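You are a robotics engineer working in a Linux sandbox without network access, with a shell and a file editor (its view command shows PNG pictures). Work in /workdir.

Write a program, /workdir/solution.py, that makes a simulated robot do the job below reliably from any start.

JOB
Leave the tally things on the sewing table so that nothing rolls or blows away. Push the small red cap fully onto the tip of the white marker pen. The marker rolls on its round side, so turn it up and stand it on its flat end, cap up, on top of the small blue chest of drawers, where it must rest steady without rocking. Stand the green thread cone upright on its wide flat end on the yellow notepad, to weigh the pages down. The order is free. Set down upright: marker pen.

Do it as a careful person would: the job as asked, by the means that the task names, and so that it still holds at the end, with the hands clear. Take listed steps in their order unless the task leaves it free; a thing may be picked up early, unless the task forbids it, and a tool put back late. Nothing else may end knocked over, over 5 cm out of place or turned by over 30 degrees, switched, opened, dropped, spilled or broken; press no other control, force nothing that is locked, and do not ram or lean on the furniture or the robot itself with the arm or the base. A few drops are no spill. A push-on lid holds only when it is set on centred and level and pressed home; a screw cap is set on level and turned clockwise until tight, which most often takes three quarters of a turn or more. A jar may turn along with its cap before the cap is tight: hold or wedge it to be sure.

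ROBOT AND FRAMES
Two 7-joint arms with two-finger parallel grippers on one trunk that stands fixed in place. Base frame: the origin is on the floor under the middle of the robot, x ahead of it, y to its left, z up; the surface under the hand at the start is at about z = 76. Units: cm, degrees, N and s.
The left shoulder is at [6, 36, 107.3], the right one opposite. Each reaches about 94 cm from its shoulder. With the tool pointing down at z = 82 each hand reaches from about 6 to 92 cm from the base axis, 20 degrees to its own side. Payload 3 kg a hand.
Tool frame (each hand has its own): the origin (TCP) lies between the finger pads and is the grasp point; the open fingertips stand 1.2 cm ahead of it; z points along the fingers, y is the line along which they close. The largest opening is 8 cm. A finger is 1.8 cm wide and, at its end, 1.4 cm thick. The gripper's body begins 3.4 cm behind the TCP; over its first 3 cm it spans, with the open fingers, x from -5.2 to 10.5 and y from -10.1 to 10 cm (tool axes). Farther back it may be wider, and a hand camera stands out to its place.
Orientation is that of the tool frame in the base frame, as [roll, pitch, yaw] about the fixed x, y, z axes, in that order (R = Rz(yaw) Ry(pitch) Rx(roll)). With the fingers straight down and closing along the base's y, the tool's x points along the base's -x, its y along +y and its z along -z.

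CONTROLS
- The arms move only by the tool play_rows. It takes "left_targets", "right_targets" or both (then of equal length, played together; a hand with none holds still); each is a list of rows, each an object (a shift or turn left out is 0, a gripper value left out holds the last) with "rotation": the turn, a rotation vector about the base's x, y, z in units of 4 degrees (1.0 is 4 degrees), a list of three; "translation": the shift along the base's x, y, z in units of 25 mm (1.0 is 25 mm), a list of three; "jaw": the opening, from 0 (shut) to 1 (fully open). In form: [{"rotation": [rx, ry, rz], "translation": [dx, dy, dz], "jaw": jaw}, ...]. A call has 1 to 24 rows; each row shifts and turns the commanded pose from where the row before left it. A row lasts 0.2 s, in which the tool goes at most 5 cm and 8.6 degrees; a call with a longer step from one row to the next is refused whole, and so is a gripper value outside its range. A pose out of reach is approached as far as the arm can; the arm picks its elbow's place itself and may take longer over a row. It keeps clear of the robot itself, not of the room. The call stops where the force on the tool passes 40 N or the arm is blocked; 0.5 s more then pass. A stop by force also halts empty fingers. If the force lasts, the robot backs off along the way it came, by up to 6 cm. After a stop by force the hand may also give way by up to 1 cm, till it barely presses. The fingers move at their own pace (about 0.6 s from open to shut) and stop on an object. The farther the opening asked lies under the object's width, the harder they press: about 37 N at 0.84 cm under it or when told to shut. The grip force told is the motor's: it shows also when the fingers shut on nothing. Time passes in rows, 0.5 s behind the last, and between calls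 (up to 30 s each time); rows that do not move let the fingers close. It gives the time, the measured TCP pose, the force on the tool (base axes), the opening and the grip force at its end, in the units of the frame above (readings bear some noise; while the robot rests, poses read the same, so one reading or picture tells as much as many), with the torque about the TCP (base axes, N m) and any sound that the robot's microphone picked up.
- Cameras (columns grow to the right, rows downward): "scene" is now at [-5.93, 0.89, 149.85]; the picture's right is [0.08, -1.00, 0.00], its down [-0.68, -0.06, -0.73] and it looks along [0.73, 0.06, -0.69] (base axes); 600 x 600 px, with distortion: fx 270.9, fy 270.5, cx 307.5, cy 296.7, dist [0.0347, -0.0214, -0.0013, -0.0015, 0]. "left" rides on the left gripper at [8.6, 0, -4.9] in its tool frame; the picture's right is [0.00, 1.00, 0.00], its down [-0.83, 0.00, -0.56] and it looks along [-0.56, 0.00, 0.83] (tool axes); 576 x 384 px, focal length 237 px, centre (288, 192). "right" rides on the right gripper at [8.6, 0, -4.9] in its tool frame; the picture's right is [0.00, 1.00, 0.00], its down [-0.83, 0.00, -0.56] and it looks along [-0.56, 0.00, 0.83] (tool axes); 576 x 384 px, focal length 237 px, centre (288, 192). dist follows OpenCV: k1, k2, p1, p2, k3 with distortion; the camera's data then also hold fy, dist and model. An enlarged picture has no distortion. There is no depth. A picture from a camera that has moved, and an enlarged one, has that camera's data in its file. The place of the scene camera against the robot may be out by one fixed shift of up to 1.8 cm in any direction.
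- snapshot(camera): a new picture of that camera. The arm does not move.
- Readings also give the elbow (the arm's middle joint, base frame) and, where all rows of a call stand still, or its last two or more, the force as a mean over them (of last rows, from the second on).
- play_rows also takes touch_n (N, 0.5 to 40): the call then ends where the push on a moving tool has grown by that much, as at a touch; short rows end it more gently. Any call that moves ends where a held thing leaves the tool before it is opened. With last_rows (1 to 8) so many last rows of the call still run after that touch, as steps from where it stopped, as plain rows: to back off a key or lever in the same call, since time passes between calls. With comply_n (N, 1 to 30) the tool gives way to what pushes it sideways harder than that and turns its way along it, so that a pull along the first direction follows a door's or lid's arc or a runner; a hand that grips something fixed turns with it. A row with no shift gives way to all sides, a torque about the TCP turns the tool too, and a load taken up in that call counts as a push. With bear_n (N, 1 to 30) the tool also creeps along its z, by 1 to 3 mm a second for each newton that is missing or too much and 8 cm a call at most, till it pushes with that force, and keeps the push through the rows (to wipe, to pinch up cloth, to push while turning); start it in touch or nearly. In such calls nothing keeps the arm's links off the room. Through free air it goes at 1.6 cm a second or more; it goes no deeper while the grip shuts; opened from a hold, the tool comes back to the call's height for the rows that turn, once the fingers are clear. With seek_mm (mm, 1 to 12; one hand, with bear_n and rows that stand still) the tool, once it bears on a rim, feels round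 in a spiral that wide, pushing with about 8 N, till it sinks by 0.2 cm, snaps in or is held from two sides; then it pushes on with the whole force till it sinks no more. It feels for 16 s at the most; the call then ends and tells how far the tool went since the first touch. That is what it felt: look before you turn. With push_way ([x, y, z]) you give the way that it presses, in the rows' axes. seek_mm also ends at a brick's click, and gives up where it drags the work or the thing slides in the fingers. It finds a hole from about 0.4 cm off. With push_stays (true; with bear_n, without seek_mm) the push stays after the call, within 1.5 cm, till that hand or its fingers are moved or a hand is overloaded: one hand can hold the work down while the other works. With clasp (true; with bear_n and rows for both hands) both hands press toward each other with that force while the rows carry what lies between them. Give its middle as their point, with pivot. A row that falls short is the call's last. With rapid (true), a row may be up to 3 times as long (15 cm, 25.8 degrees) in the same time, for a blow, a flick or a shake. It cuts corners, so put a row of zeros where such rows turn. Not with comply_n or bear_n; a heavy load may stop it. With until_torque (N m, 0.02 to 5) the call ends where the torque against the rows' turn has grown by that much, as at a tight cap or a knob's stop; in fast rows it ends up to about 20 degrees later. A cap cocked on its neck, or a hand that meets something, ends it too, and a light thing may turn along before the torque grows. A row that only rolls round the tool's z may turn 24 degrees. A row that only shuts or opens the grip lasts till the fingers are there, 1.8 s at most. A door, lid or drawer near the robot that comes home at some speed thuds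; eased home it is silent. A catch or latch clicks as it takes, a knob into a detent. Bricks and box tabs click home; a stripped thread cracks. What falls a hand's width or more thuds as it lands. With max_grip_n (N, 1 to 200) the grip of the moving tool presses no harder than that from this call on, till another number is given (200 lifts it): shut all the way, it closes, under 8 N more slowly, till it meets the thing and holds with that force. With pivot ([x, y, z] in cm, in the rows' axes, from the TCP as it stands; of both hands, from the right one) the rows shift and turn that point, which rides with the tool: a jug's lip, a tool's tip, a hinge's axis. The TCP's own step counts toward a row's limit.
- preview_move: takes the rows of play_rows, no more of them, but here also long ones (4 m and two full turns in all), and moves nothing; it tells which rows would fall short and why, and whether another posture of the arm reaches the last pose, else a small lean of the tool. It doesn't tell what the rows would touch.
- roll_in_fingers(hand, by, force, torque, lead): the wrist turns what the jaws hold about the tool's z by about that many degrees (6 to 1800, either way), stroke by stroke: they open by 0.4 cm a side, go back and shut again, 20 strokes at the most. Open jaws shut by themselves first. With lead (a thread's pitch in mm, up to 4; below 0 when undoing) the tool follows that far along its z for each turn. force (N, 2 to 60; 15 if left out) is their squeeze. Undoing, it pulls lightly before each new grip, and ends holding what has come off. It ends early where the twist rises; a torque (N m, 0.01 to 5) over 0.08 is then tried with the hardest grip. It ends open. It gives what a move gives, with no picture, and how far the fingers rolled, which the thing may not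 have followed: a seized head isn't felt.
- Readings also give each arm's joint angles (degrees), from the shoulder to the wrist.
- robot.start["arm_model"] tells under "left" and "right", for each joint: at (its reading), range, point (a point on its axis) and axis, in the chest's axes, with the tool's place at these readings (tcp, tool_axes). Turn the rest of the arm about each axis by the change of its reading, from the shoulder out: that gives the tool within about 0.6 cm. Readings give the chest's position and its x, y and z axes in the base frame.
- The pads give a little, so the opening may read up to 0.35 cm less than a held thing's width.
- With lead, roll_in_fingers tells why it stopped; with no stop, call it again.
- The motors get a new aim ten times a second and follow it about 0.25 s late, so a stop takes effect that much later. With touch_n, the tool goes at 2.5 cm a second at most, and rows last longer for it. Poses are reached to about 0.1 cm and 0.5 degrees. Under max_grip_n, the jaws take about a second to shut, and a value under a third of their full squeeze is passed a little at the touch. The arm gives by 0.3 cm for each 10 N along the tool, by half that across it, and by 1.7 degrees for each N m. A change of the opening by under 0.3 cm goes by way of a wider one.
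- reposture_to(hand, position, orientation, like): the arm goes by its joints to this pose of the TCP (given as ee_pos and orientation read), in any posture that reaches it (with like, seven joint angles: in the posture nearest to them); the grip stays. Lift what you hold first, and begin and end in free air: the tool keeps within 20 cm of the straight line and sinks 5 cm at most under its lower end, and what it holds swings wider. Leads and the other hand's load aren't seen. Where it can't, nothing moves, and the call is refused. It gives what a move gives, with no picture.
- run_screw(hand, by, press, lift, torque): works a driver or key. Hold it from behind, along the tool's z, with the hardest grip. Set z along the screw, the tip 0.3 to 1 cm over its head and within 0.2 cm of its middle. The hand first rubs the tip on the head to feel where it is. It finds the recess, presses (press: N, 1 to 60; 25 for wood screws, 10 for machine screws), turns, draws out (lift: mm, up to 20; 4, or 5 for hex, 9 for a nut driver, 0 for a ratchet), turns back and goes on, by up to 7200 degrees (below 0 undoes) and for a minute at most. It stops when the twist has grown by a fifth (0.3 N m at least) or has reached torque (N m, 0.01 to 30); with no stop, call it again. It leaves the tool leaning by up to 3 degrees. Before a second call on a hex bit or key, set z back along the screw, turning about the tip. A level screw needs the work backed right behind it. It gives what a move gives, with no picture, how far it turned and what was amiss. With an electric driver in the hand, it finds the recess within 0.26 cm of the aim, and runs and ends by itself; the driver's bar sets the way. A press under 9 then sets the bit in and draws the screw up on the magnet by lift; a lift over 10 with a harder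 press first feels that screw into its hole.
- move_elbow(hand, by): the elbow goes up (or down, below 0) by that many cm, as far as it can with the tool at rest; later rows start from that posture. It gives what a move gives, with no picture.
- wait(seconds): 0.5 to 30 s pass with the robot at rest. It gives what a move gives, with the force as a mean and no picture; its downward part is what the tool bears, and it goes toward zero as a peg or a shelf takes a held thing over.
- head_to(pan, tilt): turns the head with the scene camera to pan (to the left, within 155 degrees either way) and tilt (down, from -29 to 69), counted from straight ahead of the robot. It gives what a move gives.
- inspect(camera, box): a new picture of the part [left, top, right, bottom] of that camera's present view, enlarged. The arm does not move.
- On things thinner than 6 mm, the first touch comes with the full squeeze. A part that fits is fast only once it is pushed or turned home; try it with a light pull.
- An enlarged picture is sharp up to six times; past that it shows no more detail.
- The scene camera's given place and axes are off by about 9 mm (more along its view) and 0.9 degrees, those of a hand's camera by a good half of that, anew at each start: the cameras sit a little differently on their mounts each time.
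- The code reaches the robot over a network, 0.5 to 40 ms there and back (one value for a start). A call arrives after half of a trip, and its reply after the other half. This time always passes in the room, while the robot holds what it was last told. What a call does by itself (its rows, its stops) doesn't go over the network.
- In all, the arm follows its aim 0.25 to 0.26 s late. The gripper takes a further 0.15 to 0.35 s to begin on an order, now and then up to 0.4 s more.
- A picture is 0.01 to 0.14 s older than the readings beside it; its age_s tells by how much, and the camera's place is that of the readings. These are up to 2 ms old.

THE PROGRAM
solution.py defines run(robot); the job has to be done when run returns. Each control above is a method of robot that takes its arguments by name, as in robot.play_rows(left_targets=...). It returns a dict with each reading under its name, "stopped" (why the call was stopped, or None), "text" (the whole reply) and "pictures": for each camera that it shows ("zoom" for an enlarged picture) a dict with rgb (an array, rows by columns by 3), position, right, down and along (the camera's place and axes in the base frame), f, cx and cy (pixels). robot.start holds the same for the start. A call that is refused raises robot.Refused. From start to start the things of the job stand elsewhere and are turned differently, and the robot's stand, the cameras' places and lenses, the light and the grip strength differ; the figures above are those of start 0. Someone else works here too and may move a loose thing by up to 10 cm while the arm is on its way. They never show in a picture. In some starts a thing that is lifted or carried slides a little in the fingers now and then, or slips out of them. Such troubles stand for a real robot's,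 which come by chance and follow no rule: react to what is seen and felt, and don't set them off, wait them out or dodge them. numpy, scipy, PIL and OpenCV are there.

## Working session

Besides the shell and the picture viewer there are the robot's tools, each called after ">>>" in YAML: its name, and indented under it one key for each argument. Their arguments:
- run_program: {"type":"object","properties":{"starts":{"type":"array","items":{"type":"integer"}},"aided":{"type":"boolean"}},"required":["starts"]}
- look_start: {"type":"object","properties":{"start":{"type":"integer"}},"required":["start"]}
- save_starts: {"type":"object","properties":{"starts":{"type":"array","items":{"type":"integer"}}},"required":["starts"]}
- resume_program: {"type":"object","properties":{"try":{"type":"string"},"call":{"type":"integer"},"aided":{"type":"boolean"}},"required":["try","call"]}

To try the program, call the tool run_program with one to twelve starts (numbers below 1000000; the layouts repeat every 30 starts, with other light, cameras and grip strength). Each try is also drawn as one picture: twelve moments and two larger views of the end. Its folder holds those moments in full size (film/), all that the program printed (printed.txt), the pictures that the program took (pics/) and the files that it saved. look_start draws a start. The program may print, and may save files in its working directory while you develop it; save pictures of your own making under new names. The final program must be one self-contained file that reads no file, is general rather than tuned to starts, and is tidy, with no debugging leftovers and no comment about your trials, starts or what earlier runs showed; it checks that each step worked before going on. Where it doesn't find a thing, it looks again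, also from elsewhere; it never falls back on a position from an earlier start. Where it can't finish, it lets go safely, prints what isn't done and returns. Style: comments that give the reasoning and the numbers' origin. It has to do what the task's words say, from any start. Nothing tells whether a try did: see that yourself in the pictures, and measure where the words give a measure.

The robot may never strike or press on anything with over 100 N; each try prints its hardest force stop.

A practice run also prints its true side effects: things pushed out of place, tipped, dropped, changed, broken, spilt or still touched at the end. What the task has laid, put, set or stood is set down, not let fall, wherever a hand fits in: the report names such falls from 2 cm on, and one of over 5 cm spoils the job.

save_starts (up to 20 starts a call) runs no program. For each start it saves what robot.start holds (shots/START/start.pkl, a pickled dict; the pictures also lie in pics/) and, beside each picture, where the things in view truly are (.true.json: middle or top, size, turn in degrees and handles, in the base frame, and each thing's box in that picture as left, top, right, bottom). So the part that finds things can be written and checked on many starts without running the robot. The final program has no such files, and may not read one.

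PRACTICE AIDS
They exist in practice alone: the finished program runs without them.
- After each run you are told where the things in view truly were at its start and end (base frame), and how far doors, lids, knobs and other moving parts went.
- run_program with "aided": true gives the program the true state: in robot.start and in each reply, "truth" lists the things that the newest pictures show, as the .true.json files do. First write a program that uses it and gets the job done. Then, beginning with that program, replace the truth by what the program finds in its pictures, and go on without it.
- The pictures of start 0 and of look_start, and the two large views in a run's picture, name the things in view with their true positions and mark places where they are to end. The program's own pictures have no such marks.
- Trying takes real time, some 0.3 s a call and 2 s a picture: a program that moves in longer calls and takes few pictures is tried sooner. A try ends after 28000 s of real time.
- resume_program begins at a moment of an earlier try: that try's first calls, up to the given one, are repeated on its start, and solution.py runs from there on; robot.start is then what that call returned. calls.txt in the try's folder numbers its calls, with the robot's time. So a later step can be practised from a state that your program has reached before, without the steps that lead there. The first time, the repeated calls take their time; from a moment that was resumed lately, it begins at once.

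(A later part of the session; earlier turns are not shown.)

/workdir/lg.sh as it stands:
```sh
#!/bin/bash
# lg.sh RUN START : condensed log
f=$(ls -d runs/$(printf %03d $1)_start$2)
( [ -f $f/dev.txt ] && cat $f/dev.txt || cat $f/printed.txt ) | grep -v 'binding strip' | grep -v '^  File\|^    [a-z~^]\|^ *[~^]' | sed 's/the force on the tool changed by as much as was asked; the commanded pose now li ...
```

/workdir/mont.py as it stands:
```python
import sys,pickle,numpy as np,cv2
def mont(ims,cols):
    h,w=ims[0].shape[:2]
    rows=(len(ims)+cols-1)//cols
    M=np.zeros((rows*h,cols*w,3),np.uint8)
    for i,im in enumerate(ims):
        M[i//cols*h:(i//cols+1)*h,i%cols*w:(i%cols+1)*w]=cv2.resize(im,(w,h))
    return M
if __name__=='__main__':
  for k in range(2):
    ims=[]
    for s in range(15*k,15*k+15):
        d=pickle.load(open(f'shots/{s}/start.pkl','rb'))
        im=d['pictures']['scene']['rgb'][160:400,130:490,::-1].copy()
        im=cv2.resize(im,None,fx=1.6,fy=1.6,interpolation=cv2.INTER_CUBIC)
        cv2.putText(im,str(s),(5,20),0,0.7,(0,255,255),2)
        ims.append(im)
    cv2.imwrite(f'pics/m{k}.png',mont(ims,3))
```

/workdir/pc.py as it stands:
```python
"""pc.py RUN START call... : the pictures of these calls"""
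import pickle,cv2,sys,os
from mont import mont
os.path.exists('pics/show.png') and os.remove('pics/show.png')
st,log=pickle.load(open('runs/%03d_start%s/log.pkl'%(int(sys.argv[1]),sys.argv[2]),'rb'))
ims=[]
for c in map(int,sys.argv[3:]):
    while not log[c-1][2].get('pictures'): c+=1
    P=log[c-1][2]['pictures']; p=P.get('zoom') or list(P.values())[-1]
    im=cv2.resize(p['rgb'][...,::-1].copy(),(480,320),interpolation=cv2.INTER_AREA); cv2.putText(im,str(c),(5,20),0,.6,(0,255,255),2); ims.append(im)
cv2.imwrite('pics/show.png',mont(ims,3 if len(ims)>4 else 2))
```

>>> run_program:
  starts: [40,41,42,43,44,45,46,47,48,49,38,39]
  aided: true

```text
start 40: the program ran to its end; ended at 195 s after 140 calls; force stops 0; side effects: none; picture: runs/029_start40/film.png
truly, at the start (base frame, cm): marker pen middle [66.9, 30.9, 76.9], turned 124.0 degrees; small parts chest middle [83.9, 12.3, 82.1], turned 8.0 degrees; green thread cone middle [60.7, -22.1, 82.0], turned 121.0 degrees; tally pad middle [91.4, -25.0, 76.4], turned -81.0 degrees; red thread cone middle [78.5, -4.0, 89.0], turned 180.0 degrees; marker cap middle [63.0, 19.8, 78.3], turned 180.0 degrees
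truly, at the end (base frame, cm): marker pen middle [84.0, 12.2, 94.3], turned -48.0 degrees; small parts chest middle [83.9, 12.3, 82.1], turned 8.0 degrees; green thread cone middle [83.5, -24.7, 82.8], turned 63.0 degrees; tally pad middle [91.4, -25.0, 76.4], turned -81.0 degrees; red thread cone middle [78.5, -4.0, 89.0], turned 180.0 degrees; marker cap middle [84.2, 12.1, 99.3], turned -126.0 degrees
truly, parts that move: handwheel turns from 0 (shut) to 360 (open) degrees: 0 at the start, 0 to 0 on the way, 0 at the end; reverse lever turns from 0 (shut) to 25 (open) degrees: -0 at the start, -0 to -0 on the way, -0 at the end; stitch length dial turns from -105 (shut) to 105 (open) degrees: -15 at the start, -15 to -15 on the way, -15 at the end; bobbin winder latch turns from -35 (shut) to 10 (open) degrees: -35 at the start, -35 to -35 on the way, -35 at the end; needle lamp switch turns from -40 (shut) to 40 (open) degrees: -40 at the start, -40 to -40 on the way, -40 at the end; speed dial turns from -90 (shut) to 90 (open) degrees: 0 at the start, 0 to 0 on the way, 0 at the end
Setback: the green cone does not show in the fingers as it should.
Setback: the marker pen is no longer in the fingers.
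Done.
#13 SLIP green cone by [-1.63 -0.05  0.8 ] z [60.7, -22.2, 82.0] tilt 0 open 5.28 F 0.1 t=21.7
#36 SLIP green cone by [-3.6  -0.78  1.76] z [83.5, -24.7, 82.8] tilt 0 open 3.85 F 0.0 t=38.1
#58 SLIP marker pen by [1.42 0.18 6.51] z [67.2, 31.4, 76.9] tilt 90 open 0.02 F 27.7 t=70.1

start 41: the program ran to its end; ended at 201 s after 148 calls; force stops 0; side effects: none; picture: runs/029_start41/film.png
truly, at the start (base frame, cm): marker pen middle [61.9, 35.9, 76.9], turned 124.0 degrees; small parts chest middle [74.0, 19.0, 82.1], turned 180.0 degrees; green thread cone middle [55.8, -31.6, 82.0], turned -108.0 degrees; tally pad middle [86.9, -19.5, 76.4], turned -79.0 degrees; marker cap middle [58.0, 24.8, 78.3], turned 180.0 degrees; upper parts drawer middle [73.3, 19.0, 83.7], slid to 0.0 (shut 0.0, open 11.0); red thread cone middle [73.5, 1.0, 89.0], turned 180.0 degrees; lower parts drawer middle [73.3, 19.0, 77.9], slid to 0.0 (shut 0.0, open 11.0); handwheel middle [88.3, 24.5, 96.2], turned to 0.0 degrees (shut 0.0, open 360.0); bobbin winder spindle middle [96.5, 22.4, 101.4], turned to 0.0 degrees (shut 0.0, open 360.0)
truly, at the end (base frame, cm): marker pen middle [74.1, 18.8, 94.3], turned 162.0 degrees; small parts chest middle [74.0, 19.0, 82.1], turned 180.0 degrees; green thread cone middle [85.8, -19.4, 82.8], turned -168.0 degrees; tally pad middle [86.9, -19.5, 76.4], turned -79.0 degrees; marker cap middle [74.1, 18.6, 99.3], turned -177.0 degrees; upper parts drawer middle [73.3, 19.0, 83.7], slid to 0.0 (shut 0.0, open 11.0); red thread cone middle [73.5, 1.0, 89.0], turned 180.0 degrees; lower parts drawer middle [73.3, 19.0, 77.9], slid to 0.0 (shut 0.0, open 11.0); handwheel middle [88.3, 24.5, 96.2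], turned to 0.0 degrees (shut 0.0, open 360.0); bobbin winder latch middle [93.3, 21.9, 102.0], turned to -35.0 degrees (shut -35.0, open 10.0)
truly, parts that move: upper parts drawer slides from 0 (shut) to 110 (open) mm: 0 at the start, 0 to 0 on the way, 0 at the end; lower parts drawer slides from 0 (shut) to 110 (open) mm: 0 at the start, 0 to 0 on the way, 0 at the end; handwheel turns from 0 (shut) to 360 (open) degrees: 0 at the start, 0 to 0 on the way, 0 at the end; bobbin winder spindle turns from 0 (shut) to 360 (open) degrees: 0 at the start, 0 to 0 on the way, 0 at the end; bobbin winder latch turns from -35 (shut) to 10 (open) degrees: -35 at the start, -35 to -35 on the way, -35 at the end; reverse lever turns from 0 (shut) to 25 (open) degrees: -0 at the start, -0 to -0 on the way, -0 at the end; stitch length dial turns from -105 (shut) to 105 (open) degrees: -15 at the start, -15 to -15 on the way, -15 at the end; needle lamp switch turns from -40 (shut) to 40 (open) degrees: -40 at the start, -40 to -40 on the way, -40 at the end
Setback: the marker pen has been moved.
Done.
#59 MOVED marker pen [61.9, 35.9, 76.9] 124.0 -> [71.8, 38.4, 76.9] 103.0 tilt 90 t=73.6

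start 42: the program ran to its end; ended at 178 s after 128 calls; force stops 0; side effects: none; picture: runs/029_start42/film.png
truly, at the start (base frame, cm): marker pen middle [61.8, 35.9, 76.9], turned 124.0 degrees; small parts chest middle [80.6, 34.7, 82.1], turned 1.0 degrees; green thread cone middle [57.7, -20.4, 82.0], turned 144.0 degrees; tally pad middle [76.0, -22.6, 76.4], turned -3.0 degrees; red thread cone middle [73.5, 1.0, 89.0], turned -180.0 degrees; marker cap middle [58.0, 24.8, 78.3], turned -180.0 degrees; handwheel middle [88.3, 24.5, 96.2], turned to 0.0 degrees (shut 0.0, open 360.0); stitch length dial middle [96.5, 30.7, 92.8], turned to -15.0 degrees (shut -105.0, open 105.0)
truly, at the end (base frame, cm): marker pen middle [80.6, 34.8, 94.3], turned 99.0 degrees; small parts chest middle [80.6, 34.7, 82.1], turned 1.0 degrees; green thread cone middle [75.8, -24.1, 82.8], turned 99.0 degrees; tally pad middle [76.0, -22.6, 76.4], turned -3.0 degrees; marker cap middle [80.4, 34.8, 99.3], turned 105.0 degrees; red thread cone middle [73.5, 1.0, 89.0], turned -180.0 degrees; handwheel middle [88.3, 24.5, 96.2], turned to 0.0 degrees (shut 0.0, open 360.0); stitch length dial middle [96.5, 30.7, 92.8], turned to -15.0 degrees (shut -105.0, open 105.0)
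truly, parts that move: handwheel turns from 0 (shut) to 360 (open) degrees: 0 at the start, 0 to 0 on the way, 0 at the end; stitch length dial turns from -105 (shut) to 105 (open) degrees: -15 at the start, -15 to -15 on the way, -15 at the end; reverse lever turns from 0 (shut) to 25 (open) degrees: -0 at the start, -0 to -0 on the way, -0 at the end; power switch turns from -40 (shut) to 40 (open) degrees: 40 at the start, 40 to 40 on the way, 40 at the end; upper parts drawer slides from 0 (shut) to 110 (open) mm: 0 at the start, 0 to 0 on the way, 0 at the end; lower parts drawer slides from 0 (shut) to 110 (open) mm: 0 at the start, 0 to 0 on the way, 0 at the end; bobbin winder latch turns from -35 (shut) to 10 (open) degrees: -35 at the start, -35 to -35 on the way, -35 at the end
Done.

start 43: the program ran to its end; ended at 169 s after 126 calls; force stops 0; side effects: none; picture: runs/029_start43/film.png
truly, at the start (base frame, cm): marker pen middle [61.9, 30.9, 76.9], turned 124.0 degrees; small parts chest middle [76.8, 14.5, 82.1], turned 175.0 degrees; green thread cone middle [56.8, -30.4, 82.0], turned 118.0 degrees; tally pad middle [81.9, -23.2, 76.4], turned 7.0 degrees; red thread cone middle [73.5, -4.0, 89.0], turned 180.0 degrees; marker cap middle [58.0, 19.8, 78.3], turned 180.0 degrees; upper parts drawer middle [76.1, 14.5, 83.7], slid to 0.0 (shut 0.0, open 11.0); handwheel middle [88.3, 19.5, 96.2], turned to 0.0 degrees (shut 0.0, open 360.0); bobbin winder latch middle [93.3, 16.9, 102.0], turned to -35.0 degrees (shut -35.0, open 10.0); lower parts drawer middle [76.1, 14.5, 77.9], slid to 0.0 (shut 0.0, open 11.0)
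truly, at the end (base frame, cm): marker pen middle [76.7, 14.9, 94.3], turned -61.0 degrees; small parts chest middle [76.8, 14.5, 82.1], turned 175.0 degrees; green thread cone middle [82.1, -24.5, 82.8], turned 72.0 degrees; tally pad middle [81.9, -23.2, 76.4], turned 7.0 degrees; marker cap middle [76.8, 14.8, 99.3], turned -129.0 degrees; red thread cone middle [73.5, -4.0, 89.0], turned 180.0 degrees; upper parts drawer middle [76.1, 14.5, 83.7], slid to 0.0 (shut 0.0, open 11.0); handwheel middle [88.3, 19.5, 96.2], turned to 0.0 degrees (shut 0.0, open 360.0); speed dial middle [93.9, 23.5, 103.7], turned to 0.0 degrees (shut -90.0, open 90.0); bobbin winder latch middle [93.3, 16.9, 102.0], turned to -35.0 degrees (shut -35.0, open 10.0)
truly, parts that move: upper parts drawer slides from 0 (shut) to 110 (open) mm: 0 at the start, 0 to 0 on the way, 0 at the end; handwheel turns from 0 (shut) to 360 (open) degrees: 0 at the start, 0 to 0 on the way, 0 at the end; bobbin winder latch turns from -35 (shut) to 10 (open) degrees: -35 at the start, -35 to -35 on the way, -35 at the end; lower parts drawer slides from 0 (shut) to 110 (open) mm: 0 at the start, 0 to 0 on the way, 0 at the end; reverse lever turns from 0 (shut) to 25 (open) degrees: -0 at the start, -0 to -0 on the way, -0 at the end; stitch length dial turns from -105 (shut) to 105 (open) degrees: -15 at the start, -15 to -15 on the way, -15 at the end; power switch turns from -40 (shut) to 40 (open) degrees: 40 at the start, 40 to 40 on the way, 40 at the end; speed dial turns from -90 (shut) to 90 (open) degrees: 0 at the start, 0 to 0 on the way, 0 at the end
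Done.

start 44: the program ran to its end; ended at 182 s after 130 calls; force stops 0; side effects: none; picture: runs/029_start44/film.png
truly, at the start (base frame, cm): marker pen middle [18.3, 69.1, 76.9], turned 169.0 degrees; small parts chest middle [38.7, 61.9, 82.1], turned -128.0 degrees; green thread cone middle [58.3, 23.3, 82.0], turned -122.0 degrees; tally pad middle [76.5, 42.9, 76.4], turned -21.0 degrees; handwheel middle [45.1, 79.7, 96.2], turned to 0.0 degrees (shut 0.0, open 360.0); marker cap middle [23.5, 58.6, 78.3], turned -135.0 degrees; upper parts drawer middle [38.2, 61.3, 83.7], slid to 0.0 (shut 0.0, open 11.0)
truly, at the end (base frame, cm): marker pen middle [38.9, 61.8, 94.3], turned -75.0 degrees; small parts chest middle [38.7, 61.9, 82.1], turned -128.0 degrees; green thread cone middle [76.5, 41.8, 82.8], turned -63.0 degrees; tally pad middle [76.5, 42.9, 76.4], turned -21.0 degrees; marker cap middle [39.0, 61.7, 99.3], turned -152.0 degrees; speed dial middle [46.2, 86.6, 103.7], turned to 0.0 degrees (shut -90.0, open 90.0); handwheel middle [45.1, 79.7, 96.2], turned to 0.0 degrees (shut 0.0, open 360.0)
truly, parts that move: handwheel turns from 0 (shut) to 360 (open) degrees: 0 at the start, 0 to 0 on the way, 0 at the end; upper parts drawer slides from 0 (shut) to 110 (open) mm: 0 at the start, 0 to 0 on the way, 0 at the end; lower parts drawer slides from 0 (shut) to 110 (open) mm: 0 at the start, 0 to 0 on the way, 0 at the end; power switch turns from -40 (shut) to 40 (open) degrees: 40 at the start, 40 to 40 on the way, 40 at the end; reverse lever turns from 0 (shut) to 25 (open) degrees: -0 at the start, -0 to -0 on the way, -0 at the end; stitch length dial turns from -105 (shut) to 105 (open) degrees: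 -15 at the start, -15 to -15 on the way, -15 at the end; speed dial turns from -90 (shut) to 90 (open) degrees: 0 at the start, 0 to 0 on the way, 0 at the end
Done.
#76 MOVED marker pen [38.8, 61.7, 96.6] -74.0 -> [38.9, 61.8, 94.3] -75.0 tilt 0 t=None

start 45: the program ran to its end; ended at 173 s after 127 calls; force stops 0; side effects: none; picture: runs/029_start45/film.png
truly, at the start (base frame, cm): marker pen middle [66.9, 35.9, 76.9], turned 124.0 degrees; small parts chest middle [86.1, 26.6, 82.1], turned -106.0 degrees; green thread cone middle [62.0, -15.0, 82.0], turned 180.0 degrees; tally pad middle [81.4, -15.7, 76.4], turned 162.0 degrees; red thread cone middle [78.5, 1.0, 89.0], turned 180.0 degrees; marker cap middle [63.0, 24.8, 78.3], turned 180.0 degrees; upper parts drawer middle [85.9, 25.9, 83.7], slid to 0.0 (shut 0.0, open 11.0); handwheel middle [93.3, 24.5, 96.2], turned to 0.0 degrees (shut 0.0, open 360.0); bobbin winder latch middle [98.3, 21.8, 102.0], turned to -35.0 degrees (shut -35.0, open 10.0); lower parts drawer middle [85.9, 25.9, 77.9], slid to 0.0 (shut 0.0, open 11.0)
truly, at the end (base frame, cm): marker pen middle [86.3, 26.9, 94.3], turned -63.0 degrees; small parts chest middle [86.1, 26.6, 82.1], turned -106.0 degrees; green thread cone middle [81.9, -15.1, 82.8], turned 136.0 degrees; tally pad middle [81.4, -15.7, 76.4], turned 162.0 degrees; marker cap middle [86.5, 26.8, 99.3], turned -112.0 degrees; red thread cone middle [78.5, 1.0, 89.0], turned 180.0 degrees; handwheel middle [93.3, 24.5, 96.2], turned to 0.0 degrees (shut 0.0, open 360.0); upper parts drawer middle [85.9, 25.9, 83.7], slid to 0.0 (shut 0.0, open 11.0); bobbin winder latch middle [98.3, 21.8, 102.0], turned to -35.0 degrees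 (shut -35.0, open 10.0); lower parts drawer middle [85.9, 25.9, 77.9], slid to 0.0 (shut 0.0, open 11.0)
truly, parts that move: upper parts drawer slides from 0 (shut) to 110 (open) mm: 0 at the start, 0 to 0 on the way, 0 at the end; handwheel turns from 0 (shut) to 360 (open) degrees: 0 at the start, 0 to 0 on the way, 0 at the end; bobbin winder latch turns from -35 (shut) to 10 (open) degrees: -35 at the start, -35 to -35 on the way, -35 at the end; lower parts drawer slides from 0 (shut) to 110 (open) mm: 0 at the start, 0 to 0 on the way, 0 at the end; reverse lever turns from 0 (shut) to 25 (open) degrees: -0 at the start, -0 to -0 on the way, -0 at the end; stitch length dial turns from -105 (shut) to 105 (open) degrees: -15 at the start, -15 to -15 on the way, -15 at the end; bobbin winder spindle turns from 0 (shut) to 360 (open) degrees: 0 at the start, 0 to 0 on the way, 0 at the end; power switch turns from -40 (shut) to 40 (open) degrees: 40 at the start, 40 to 40 on the way, 40 at the end
Done.
#4 MOVED green thread cone [62.0, -15.0, 82.0] 180.0 -> [62.0, -21.9, 82.0] -180.0 tilt 0 t=9.7

start 46: the program ran to its end; ended at 204 s after 173 calls; force stops 0; side effects: none; picture: runs/029_start46/film.png
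truly, at the start (base frame, cm): marker pen middle [66.9, 30.9, 76.9], turned 124.0 degrees; small parts chest middle [87.2, 23.1, 82.1], turned 168.0 degrees; green thread cone middle [63.6, -31.5, 82.0], turned -135.0 degrees; tally pad middle [84.1, -18.6, 76.4], turned 13.0 degrees; marker cap middle [63.0, 19.8, 78.3], turned 180.0 degrees; upper parts drawer middle [86.5, 23.2, 83.7], slid to 0.0 (shut 0.0, open 11.0); handwheel middle [93.3, 19.5, 96.2], turned to 0.0 degrees (shut 0.0, open 360.0); red thread cone middle [78.5, -4.0, 89.0], turned 180.0 degrees; lower parts drawer middle [86.5, 23.2, 77.9], slid to 0.0 (shut 0.0, open 11.0); stitch length dial middle [101.5, 25.6, 92.8], turned to -15.0 degrees (shut -105.0, open 105.0); reverse lever middle [101.3, 26.0, 86.8], turned to -0.0 degrees (shut 0.0, open 25.0)
truly, at the end (base frame, cm): marker pen middle [73.8, 27.5, 76.9], turned -9.0 degrees; small parts chest middle [87.5, 22.8, 82.1], turned 167.0 degrees; green thread cone middle [84.7, -19.5, 82.8], turned -180.0 degrees; tally pad middle [84.1, -18.6, 76.4], turned 13.0 degrees; marker cap middle [63.0, 19.8, 78.3], turned 180.0 degrees; handwheel middle [93.3, 19.5, 96.2], turned to 0.0 degrees (shut 0.0, open 360.0); upper parts drawer middle [86.7, 22.9, 83.7], slid to -0.0 (shut 0.0, open 11.0); red thread cone middle [78.5, -4.0, 89.0], turned 180.0 degrees; lower parts drawer middle [86.7, 23.0, 77.9], slid to 0.02 (shut 0.0, open 11.0); stitch length dial middle [101.5, 25.6, 92.8], turned to -15.0 degrees (shut -105.0, open 105.0)
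truly, parts that move: upper parts drawer slides from 0 (shut) to 110 (open) mm: 0 at the start, 0 to 0 on the way, -0 at the end; handwheel turns from 0 (shut) to 360 (open) degrees: 0 at the start, 0 to 0 on the way, 0 at the end; lower parts drawer slides from 0 (shut) to 110 (open) mm: 0 at the start, 0 to 0.2 on the way, 0.2 at the end; stitch length dial turns from -105 (shut) to 105 (open) degrees: -15 at the start, -15 to -15 on the way, -15 at the end; reverse lever turns from 0 (shut) to 25 (open) degrees: -0 at the start, -0 to -0 on the way, -0 at the end; power switch turns from -40 (shut) to 40 (open) degrees: 40 at the start, 40 to 40 on the way, 40 at the end
Setback: the marker pen has been moved.
Setback: no hand can take the marker pen where it has to go.
Setback: the fingers touched something on their way to the marker pen.
Not done: the marker does not stand capped on the chest.
#58 MOVED marker pen [66.9, 30.9, 76.9] 124.0 -> [73.8, 27.5, 76.9] -9.0 tilt 90 t=68.7

start 47: the program ran to its end; ended at 177 s after 124 calls; force stops 0; side effects: none; picture: runs/029_start47/film.png
truly, at the start (base frame, cm): marker pen middle [61.9, 30.9, 76.9], turned 124.0 degrees; small parts chest middle [76.6, 11.4, 82.1], turned -14.0 degrees; green thread cone middle [70.6, -32.1, 82.0], turned 46.0 degrees; tally pad middle [92.9, -29.4, 76.4], turned -93.0 degrees; marker cap middle [58.0, 19.8, 78.3], turned 180.0 degrees; red thread cone middle [73.5, -4.0, 89.0], turned 180.0 degrees; handwheel middle [88.3, 19.5, 96.2], turned to 0.0 degrees (shut 0.0, open 360.0)
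truly, at the end (base frame, cm): marker pen middle [76.7, 11.3, 94.3], turned -96.0 degrees; small parts chest middle [76.6, 11.4, 82.1], turned -14.0 degrees; green thread cone middle [91.4, -29.3, 82.8], turned 1.0 degrees; tally pad middle [92.9, -29.4, 76.4], turned -93.0 degrees; marker cap middle [76.8, 11.1, 99.3], turned -141.0 degrees; red thread cone middle [73.5, -4.0, 89.0], turned 180.0 degrees; handwheel middle [88.3, 19.5, 96.2], turned to 0.0 degrees (shut 0.0, open 360.0)
truly, parts that move: handwheel turns from 0 (shut) to 360 (open) degrees: 0 at the start, 0 to 0 on the way, 0 at the end; lower parts drawer slides from 0 (shut) to 110 (open) mm: 0 at the start, 0 to 0 on the way, 0 at the end; upper parts drawer slides from 0 (shut) to 110 (open) mm: 0 at the start, 0 to 0 on the way, 0 at the end; reverse lever turns from 0 (shut) to 25 (open) degrees: -0 at the start, -0 to -0 on the way, -0 at the end; stitch length dial turns from -105 (shut) to 105 (open) degrees: -15 at the start, -15 to -15 on the way, -15 at the end; power switch turns from -40 (shut) to 40 (open) degrees: 40 at the start, 40 to 40 on the way, 40 at the end; bobbin winder latch turns from -35 (shut) to 10 (open) degrees: -35 at the start, -35 to -35 on the way, -35 at the end; needle lamp switch turns from -40 (shut) to 40 (open) degrees: -40 at the start, -40 to -40 on the way, -40 at the end
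Done.

start 48: the program ran to its end; ended at 172 s after 127 calls; force stops 0; side effects: none; picture: runs/029_start48/film.png
truly, at the start (base frame, cm): marker pen middle [61.8, 30.9, 76.9], turned 124.0 degrees; small parts chest middle [81.8, 18.2, 82.1], turned -87.0 degrees; green thread cone middle [59.0, -28.0, 82.0], turned 91.0 degrees; tally pad middle [79.0, -21.3, 76.4], turned 1.0 degrees; red thread cone middle [73.5, -4.0, 89.0], turned -180.0 degrees; handwheel middle [88.3, 19.5, 96.2], turned to 0.0 degrees (shut 0.0, open 360.0); speed dial middle [93.9, 23.6, 103.7], turned to 0.0 degrees (shut -90.0, open 90.0); marker cap middle [58.0, 19.8, 78.3], turned -180.0 degrees; bobbin winder latch middle [93.3, 16.9, 102.0], turned to -35.0 degrees (shut -35.0, open 10.0); upper parts drawer middle [81.8, 17.5, 83.7], slid to 0.0 (shut 0.0, open 11.0); bobbin winder spindle middle [96.5, 17.4, 101.4], turned to 0.0 degrees (shut 0.0, open 360.0); stitch length dial middle [96.5, 25.7, 92.8], turned to -15.0 degrees (shut -105.0, open 105.0); lower parts drawer middle [81.8, 17.5, 77.9], slid to 0.0 (shut 0.0, open 11.0); reverse lever middle [96.2, 26.1, 86.8], turned to -0.0 degrees (shut 0.0, open 25.0)
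truly, at the end (base frame, cm): marker pen middle [82.2, 18.5, 94.3], turned 125.0 degrees; small parts chest middle [81.8, 18.2, 82.1], turned -87.0 degrees; green thread cone middle [78.9, -22.2, 82.8], turned 46.0 degrees; tally pad middle [79.0, -21.3, 76.4], turned 1.0 degrees; red thread cone middle [73.5, -4.0, 89.0], turned -180.0 degrees; marker cap middle [82.1, 18.5, 99.3], turned 90.0 degrees; handwheel middle [88.3, 19.5, 96.2], turned to 0.0 degrees (shut 0.0, open 360.0); speed dial middle [93.9, 23.6, 103.7], turned to 0.0 degrees (shut -90.0, open 90.0); bobbin winder latch middle [93.3, 16.9, 102.0], turned to -35.0 degrees (shut -35.0, open 10.0); upper parts drawer middle [81.8, 17.5, 83.7], slid to 0.0 (shut 0.0, open 11.0); bobbin winder spindle middle [96.5, 17.4, 101.4], turned to 0.0 degrees (shut 0.0, open 360.0); stitch length dial middle [96.5, 25.7, 92.8], turned to -15.0 degrees (shut -105.0, open 105.0); lower parts drawer middle [81.8, 17.5, 77.9], slid to 0.0 (shut 0.0, open 11.0); reverse lever middle [96.2, 26.1, 86.8], turned to -0.0 degrees (shut 0.0, open 25.0)
truly, parts that move: handwheel turns from 0 (shut) to 360 (open) degrees: 0 at the start, 0 to 0 on the way, 0 at the end; speed dial turns from -90 (shut) to 90 (open) degrees: 0 at the start, 0 to 0 on the way, 0 at the end; bobbin winder latch turns from -35 (shut) to 10 (open) degrees: -35 at the start, -35 to -35 on the way, -35 at the end; upper parts drawer slides from 0 (shut) to 110 (open) mm: 0 at the start, 0 to 0 on the way, 0 at the end; bobbin winder spindle turns from 0 (shut) to 360 (open) degrees: 0 at the start, 0 to 0 on the way, 0 at the end; stitch length dial turns from -105 (shut) to 105 (open) degrees: -15 at the start, -15 to -15 on the way, -15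 at the end; lower parts drawer slides from 0 (shut) to 110 (open) mm: 0 at the start, 0 to 0 on the way, 0 at the end; reverse lever turns from 0 (shut) to 25 (open) degrees: -0 at the start, -0 to -0 on the way, -0 at the end
Done.

start 49: the program ran to its end; ended at 197 s after 137 calls; force stops 0; side effects: none; picture: runs/029_start49/film.png
truly, at the start (base frame, cm): marker pen middle [61.8, 25.9, 76.9], turned 124.0 degrees; small parts chest middle [71.9, 7.6, 82.1], turned -105.0 degrees; green thread cone middle [56.6, -20.9, 82.0], turned -180.0 degrees; tally pad middle [78.5, -31.8, 76.4], turned -160.0 degrees; red thread cone middle [73.5, -9.0, 89.0], turned -180.0 degrees; handwheel middle [88.3, 14.5, 96.2], turned to 0.0 degrees (shut 0.0, open 360.0); speed dial middle [93.9, 18.6, 103.7], turned to 0.0 degrees (shut -90.0, open 90.0); bobbin winder latch middle [93.3, 11.9, 102.0], turned to -35.0 degrees (shut -35.0, open 10.0); upper parts drawer middle [71.7, 6.9, 83.7], slid to 0.0 (shut 0.0, open 11.0); marker cap middle [58.0, 14.8, 78.3], turned -180.0 degrees; bobbin winder spindle middle [96.5, 12.4, 101.4], turned to 0.0 degrees (shut 0.0, open 360.0); lower parts drawer middle [71.7, 6.9, 77.9], slid to 0.0 (shut 0.0, open 11.0); stitch length dial middle [96.5, 20.7, 92.8], turned to -15.0 degrees (shut -105.0, open 105.0); reverse lever middle [96.2, 21.1, 86.8], turned to -0.0 degrees (shut 0.0, open 25.0)
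truly, at the end (base frame, cm): marker pen middle [71.8, 7.9, 94.3], turned -102.0 degrees; small parts chest middle [71.9, 7.6, 82.1], turned -105.0 degrees; green thread cone middle [77.9, -30.7, 82.8], turned 135.0 degrees; tally pad middle [78.5, -31.8, 76.4], turned -160.0 degrees; marker cap middle [71.6, 8.0, 99.3], turned 73.0 degrees; red thread cone middle [73.5, -9.0, 89.0], turned -180.0 degrees; handwheel middle [88.3, 14.5, 96.2], turned to 0.0 degrees (shut 0.0, open 360.0); speed dial middle [93.9, 18.6, 103.7], turned to 0.0 degrees (shut -90.0, open 90.0); bobbin winder latch middle [93.3, 11.9, 102.0], turned to -35.0 degrees (shut -35.0, open 10.0); upper parts drawer middle [71.7, 6.9, 83.7], slid to 0.0 (shut 0.0, open 11.0); bobbin winder spindle middle [96.5, 12.4, 101.4], turned to 0.0 degrees (shut 0.0, open 360.0); stitch length dial middle [96.5, 20.7, 92.8], turned to -15.0 degrees (shut -105.0, open 105.0); lower parts drawer middle [71.7, 6.9, 77.9], slid to 0.0 (shut 0.0, open 11.0); reverse lever middle [96.2, 21.1, 86.8], turned to -0.0 degrees (shut 0.0, open 25.0)
truly, parts that move: handwheel turns from 0 (shut) to 360 (open) degrees: 0 at the start, 0 to 0 on the way, 0 at the end; speed dial turns from -90 (shut) to 90 (open) degrees: 0 at the start, 0 to 0 on the way, 0 at the end; bobbin winder latch turns from -35 (shut) to 10 (open) degrees: -35 at the start, -35 to -35 on the way, -35 at the end; upper parts drawer slides from 0 (shut) to 110 (open) mm: 0 at the start, 0 to 0 on the way, 0 at the end; bobbin winder spindle turns from 0 (shut) to 360 (open) degrees: 0 at the start, 0 to 0 on the way, 0 at the end; lower parts drawer slides from 0 (shut) to 110 (open) mm: 0 at the start, 0 to 0 on the way, 0 at the end; stitch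 length dial turns from -105 (shut) to 105 (open) degrees: -15 at the start, -15 to -15 on the way, -15 at the end; reverse lever turns from 0 (shut) to 25 (open) degrees: -0 at the start, -0 to -0 on the way, -0 at the end
Done.

start 38: the program ran to its end; ended at 169 s after 124 calls; force stops 0; side effects: none; picture: runs/029_start38/film.png
truly, at the start (base frame, cm): marker pen middle [61.9, 30.9, 76.9], turned 124.0 degrees; small parts chest middle [75.6, 13.1, 82.1], turned -67.0 degrees; green thread cone middle [58.7, -22.5, 82.0], turned 165.0 degrees; tally pad middle [78.3, -21.9, 76.4], turned 174.0 degrees; red thread cone middle [73.5, -4.0, 89.0], turned 180.0 degrees; handwheel middle [88.3, 19.5, 96.2], turned to 0.0 degrees (shut 0.0, open 360.0); upper parts drawer middle [75.9, 12.4, 83.7], slid to 0.0 (shut 0.0, open 11.0); bobbin winder latch middle [93.3, 16.9, 102.0], turned to -35.0 degrees (shut -35.0, open 10.0); marker cap middle [58.0, 19.8, 78.3], turned 180.0 degrees; bobbin winder spindle middle [96.5, 17.4, 101.4], turned to 0.0 degrees (shut 0.0, open 360.0); lower parts drawer middle [75.9, 12.4, 77.9], slid to 0.0 (shut 0.0, open 11.0); stitch length dial middle [96.5, 25.6, 92.8], turned to -15.0 degrees (shut -105.0, open 105.0); reverse lever middle [96.3, 26.0, 86.8], turned to -0.0 degrees (shut 0.0, open 25.0)
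truly, at the end (base frame, cm): marker pen middle [75.9, 13.3, 94.3], turned -126.0 degrees; small parts chest middle [75.6, 13.1, 82.1], turned -67.0 degrees; green thread cone middle [78.5, -21.1, 82.8], turned 118.0 degrees; tally pad middle [78.3, -21.9, 76.4], turned 174.0 degrees; marker cap middle [75.9, 13.2, 99.3], turned -160.0 degrees; red thread cone middle [73.5, -4.0, 89.0], turned 180.0 degrees; handwheel middle [88.3, 19.5, 96.2], turned to 0.0 degrees (shut 0.0, open 360.0); speed dial middle [93.9, 23.5, 103.7], turned to 0.0 degrees (shut -90.0, open 90.0); bobbin winder latch middle [93.3, 16.9, 102.0], turned to -35.0 degrees (shut -35.0, open 10.0); upper parts drawer middle [75.9, 12.4, 83.7], slid to 0.0 (shut 0.0, open 11.0); bobbin winder spindle middle [96.5, 17.4, 101.4], turned to 0.0 degrees (shut 0.0, open 360.0); stitch length dial middle [96.5, 25.6, 92.8], turned to -15.0 degrees (shut -105.0, open 105.0); lower parts drawer middle [75.9, 12.4, 77.9], slid to 0.0 (shut 0.0, open 11.0); reverse lever middle [96.3, 26.0, 86.8], turned to -0.0 degrees (shut 0.0, open 25.0)
truly, parts that move: handwheel turns from 0 (shut) to 360 (open) degrees: 0 at the start, 0 to 0 on the way, 0 at the end; upper parts drawer slides from 0 (shut) to 110 (open) mm: 0 at the start, 0 to 0 on the way, 0 at the end; bobbin winder latch turns from -35 (shut) to 10 (open) degrees: -35 at the start, -35 to -35 on the way, -35 at the end; bobbin winder spindle turns from 0 (shut) to 360 (open) degrees: 0 at the start, 0 to 0 on the way, 0 at the end; lower parts drawer slides from 0 (shut) to 110 (open) mm: 0 at the start, 0 to 0 on the way, 0 at the end; stitch length dial turns from -105 (shut) to 105 (open) degrees: -15 at the start, -15 to -15 on the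 way, -15 at the end; reverse lever turns from 0 (shut) to 25 (open) degrees: -0 at the start, -0 to -0 on the way, -0 at the end; power switch turns from -40 (shut) to 40 (open) degrees: 40 at the start, 40 to 40 on the way, 40 at the end
Done.

start 39: the program ran to its end; ended at 171 s after 125 calls; force stops 0; side effects: none; picture: runs/029_start39/film.png
truly, at the start (base frame, cm): marker pen middle [66.9, 30.9, 76.9], turned 124.0 degrees; small parts chest middle [85.0, 15.0, 82.1], turned -16.0 degrees; green thread cone middle [63.2, -25.9, 82.0], turned 117.0 degrees; tally pad middle [84.0, -24.2, 76.4], turned 16.0 degrees; handwheel middle [93.3, 19.5, 96.2], turned to 0.0 degrees (shut 0.0, open 360.0); marker cap middle [63.0, 19.8, 78.3], turned 180.0 degrees; red thread cone middle [78.5, -4.0, 89.0], turned 180.0 degrees; stitch length dial middle [101.5, 25.6, 92.8], turned to -15.0 degrees (shut -105.0, open 105.0); reverse lever middle [101.3, 26.0, 86.8], turned to -0.0 degrees (shut 0.0, open 25.0)
truly, at the end (base frame, cm): marker pen middle [84.8, 14.8, 94.3], turned -89.0 degrees; small parts chest middle [85.0, 15.0, 82.1], turned -16.0 degrees; green thread cone middle [84.2, -25.4, 82.8], turned 72.0 degrees; tally pad middle [84.0, -24.2, 76.4], turned 16.0 degrees; marker cap middle [85.0, 14.7, 99.3], turned -123.0 degrees; handwheel middle [93.3, 19.5, 96.2], turned to 0.0 degrees (shut 0.0, open 360.0); speed dial middle [98.9, 23.5, 103.7], turned to 0.0 degrees (shut -90.0, open 90.0); bobbin winder latch middle [98.3, 16.8, 102.0], turned to -35.0 degrees (shut -35.0, open 10.0); red thread cone middle [78.5, -4.0, 89.0], turned 180.0 degrees; bobbin winder spindle middle [101.5, 17.4, 101.4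], turned to 0.0 degrees (shut 0.0, open 360.0); stitch length dial middle [101.5, 25.6, 92.8], turned to -15.0 degrees (shut -105.0, open 105.0); reverse lever middle [101.3, 26.0, 86.8], turned to -0.0 degrees (shut 0.0, open 25.0)
truly, parts that move: handwheel turns from 0 (shut) to 360 (open) degrees: 0 at the start, 0 to 0 on the way, 0 at the end; stitch length dial turns from -105 (shut) to 105 (open) degrees: -15 at the start, -15 to -15 on the way, -15 at the end; reverse lever turns from 0 (shut) to 25 (open) degrees: -0 at the start, -0 to -0 on the way, -0 at the end; power switch turns from -40 (shut) to 40 (open) degrees: 40 at the start, 40 to 40 on the way, 40 at the end; speed dial turns from -90 (shut) to 90 (open) degrees: 0 at the start, 0 to 0 on the way, 0 at the end; bobbin winder latch turns from -35 (shut) to 10 (open) degrees: -35 at the start, -35 to -35 on the way, -35 at the end; bobbin winder spindle turns from 0 (shut) to 360 (open) degrees: 0 at the start, 0 to 0 on the way, 0 at the end
Done.
```

```bash
cd /workdir; ./lg.sh 29 46 150 | sed -n '/#58 /,$p' | grep -v 'look \|peer\|recover' | head -30; python3 pc.py 29 46 62 66 68 70
```

```text
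 #58 MOVED marker pen [66.9, 30.9, 76.9] 124.0 -> [73.8, 27.5, 76.9] -9.0 tilt 90 t=68.7
 #59 focus 0.0s marker pen False n/a
>> Setback: the marker pen has been moved.
 #62 travel 0.1s left #0 [ 70.96 34.22 103. 0. 0. 15. ] q [-7 30 11 81 -4 84 4] t=74.2
 #65 plan 0.3s left marker pen []
 #65 plan 0.1s right marker pen []
 #66 travel 0.0s left #0 [ 73.78 33.44 103. 0. 0. 15. ] q [-5 36 10 70 -5 89 5] t=76.6
 #69 plan 0.3s left marker pen []
 #69 plan 0.1s right marker pen []
>> Setback: no hand can take the marker pen where it has to go.
 #69 plan 0.3s left marker pen []
 #69 plan 0.1s right marker pen []
 #70 travel 0.0s left #0 [ 73.8 33.45 103. 0. 0. 15. ] q [-5 36 10 70 -5 89 5] t=79.5
 #73 plan 0.3s left marker pen []
 #73 plan 0.1s right marker pen []
 #73 plan 0.6s left marker pen [(-54, -12), (111, 30), (-54, -12), (-54, -12), (111, 30), (-54, 0)]
 #74 travel 0.1s left #0 [ 73.12 30.08 91. -54.22 0. -12. ] q [-20 31 25 105 -5 38 -49] t=84.1
 #76 focus 0.3s marker pen True [-0.11 0.02] tilt 90.0/90 at [73.8, 27.5, 76.9]
 #76 plan 0.6s left marker pen [(-54, -12), (-54, -12), (111, 30), (-54, -12), (111, 30), (-54, 0)]
 #77 travel 0.0s left #0 [ 73.07 30.18 84.41 -54.17 0. -12. ] q [-18 38 23 105 -7 32 -49] t=86.9
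 #78 focus 0.2s marker pen True [-0.26 0.24] tilt 90.0/90 at [73.8, 27.5, 76.9]
 #79 STOP stopped in row 13 (left hand): TOUCH []
>> Setback: the fingers touched something on their way to the marker pen.
 #81 plan 0.3s left marker pen []
 #81 plan 0.0s right marker pen []
 #82 travel 0.1s left #0 [ 73.63 34.16 103. -25. 0. 15. ] q [ -4 36 11 70 -11 88 -18] t=95.9
 #85 plan 0.3s left marker pen []
 #85 plan 0.1s right marker pen []
>> Setback: no hand can take the marker pen where it has to go.
 #85 plan 0.3s left marker pen []
```

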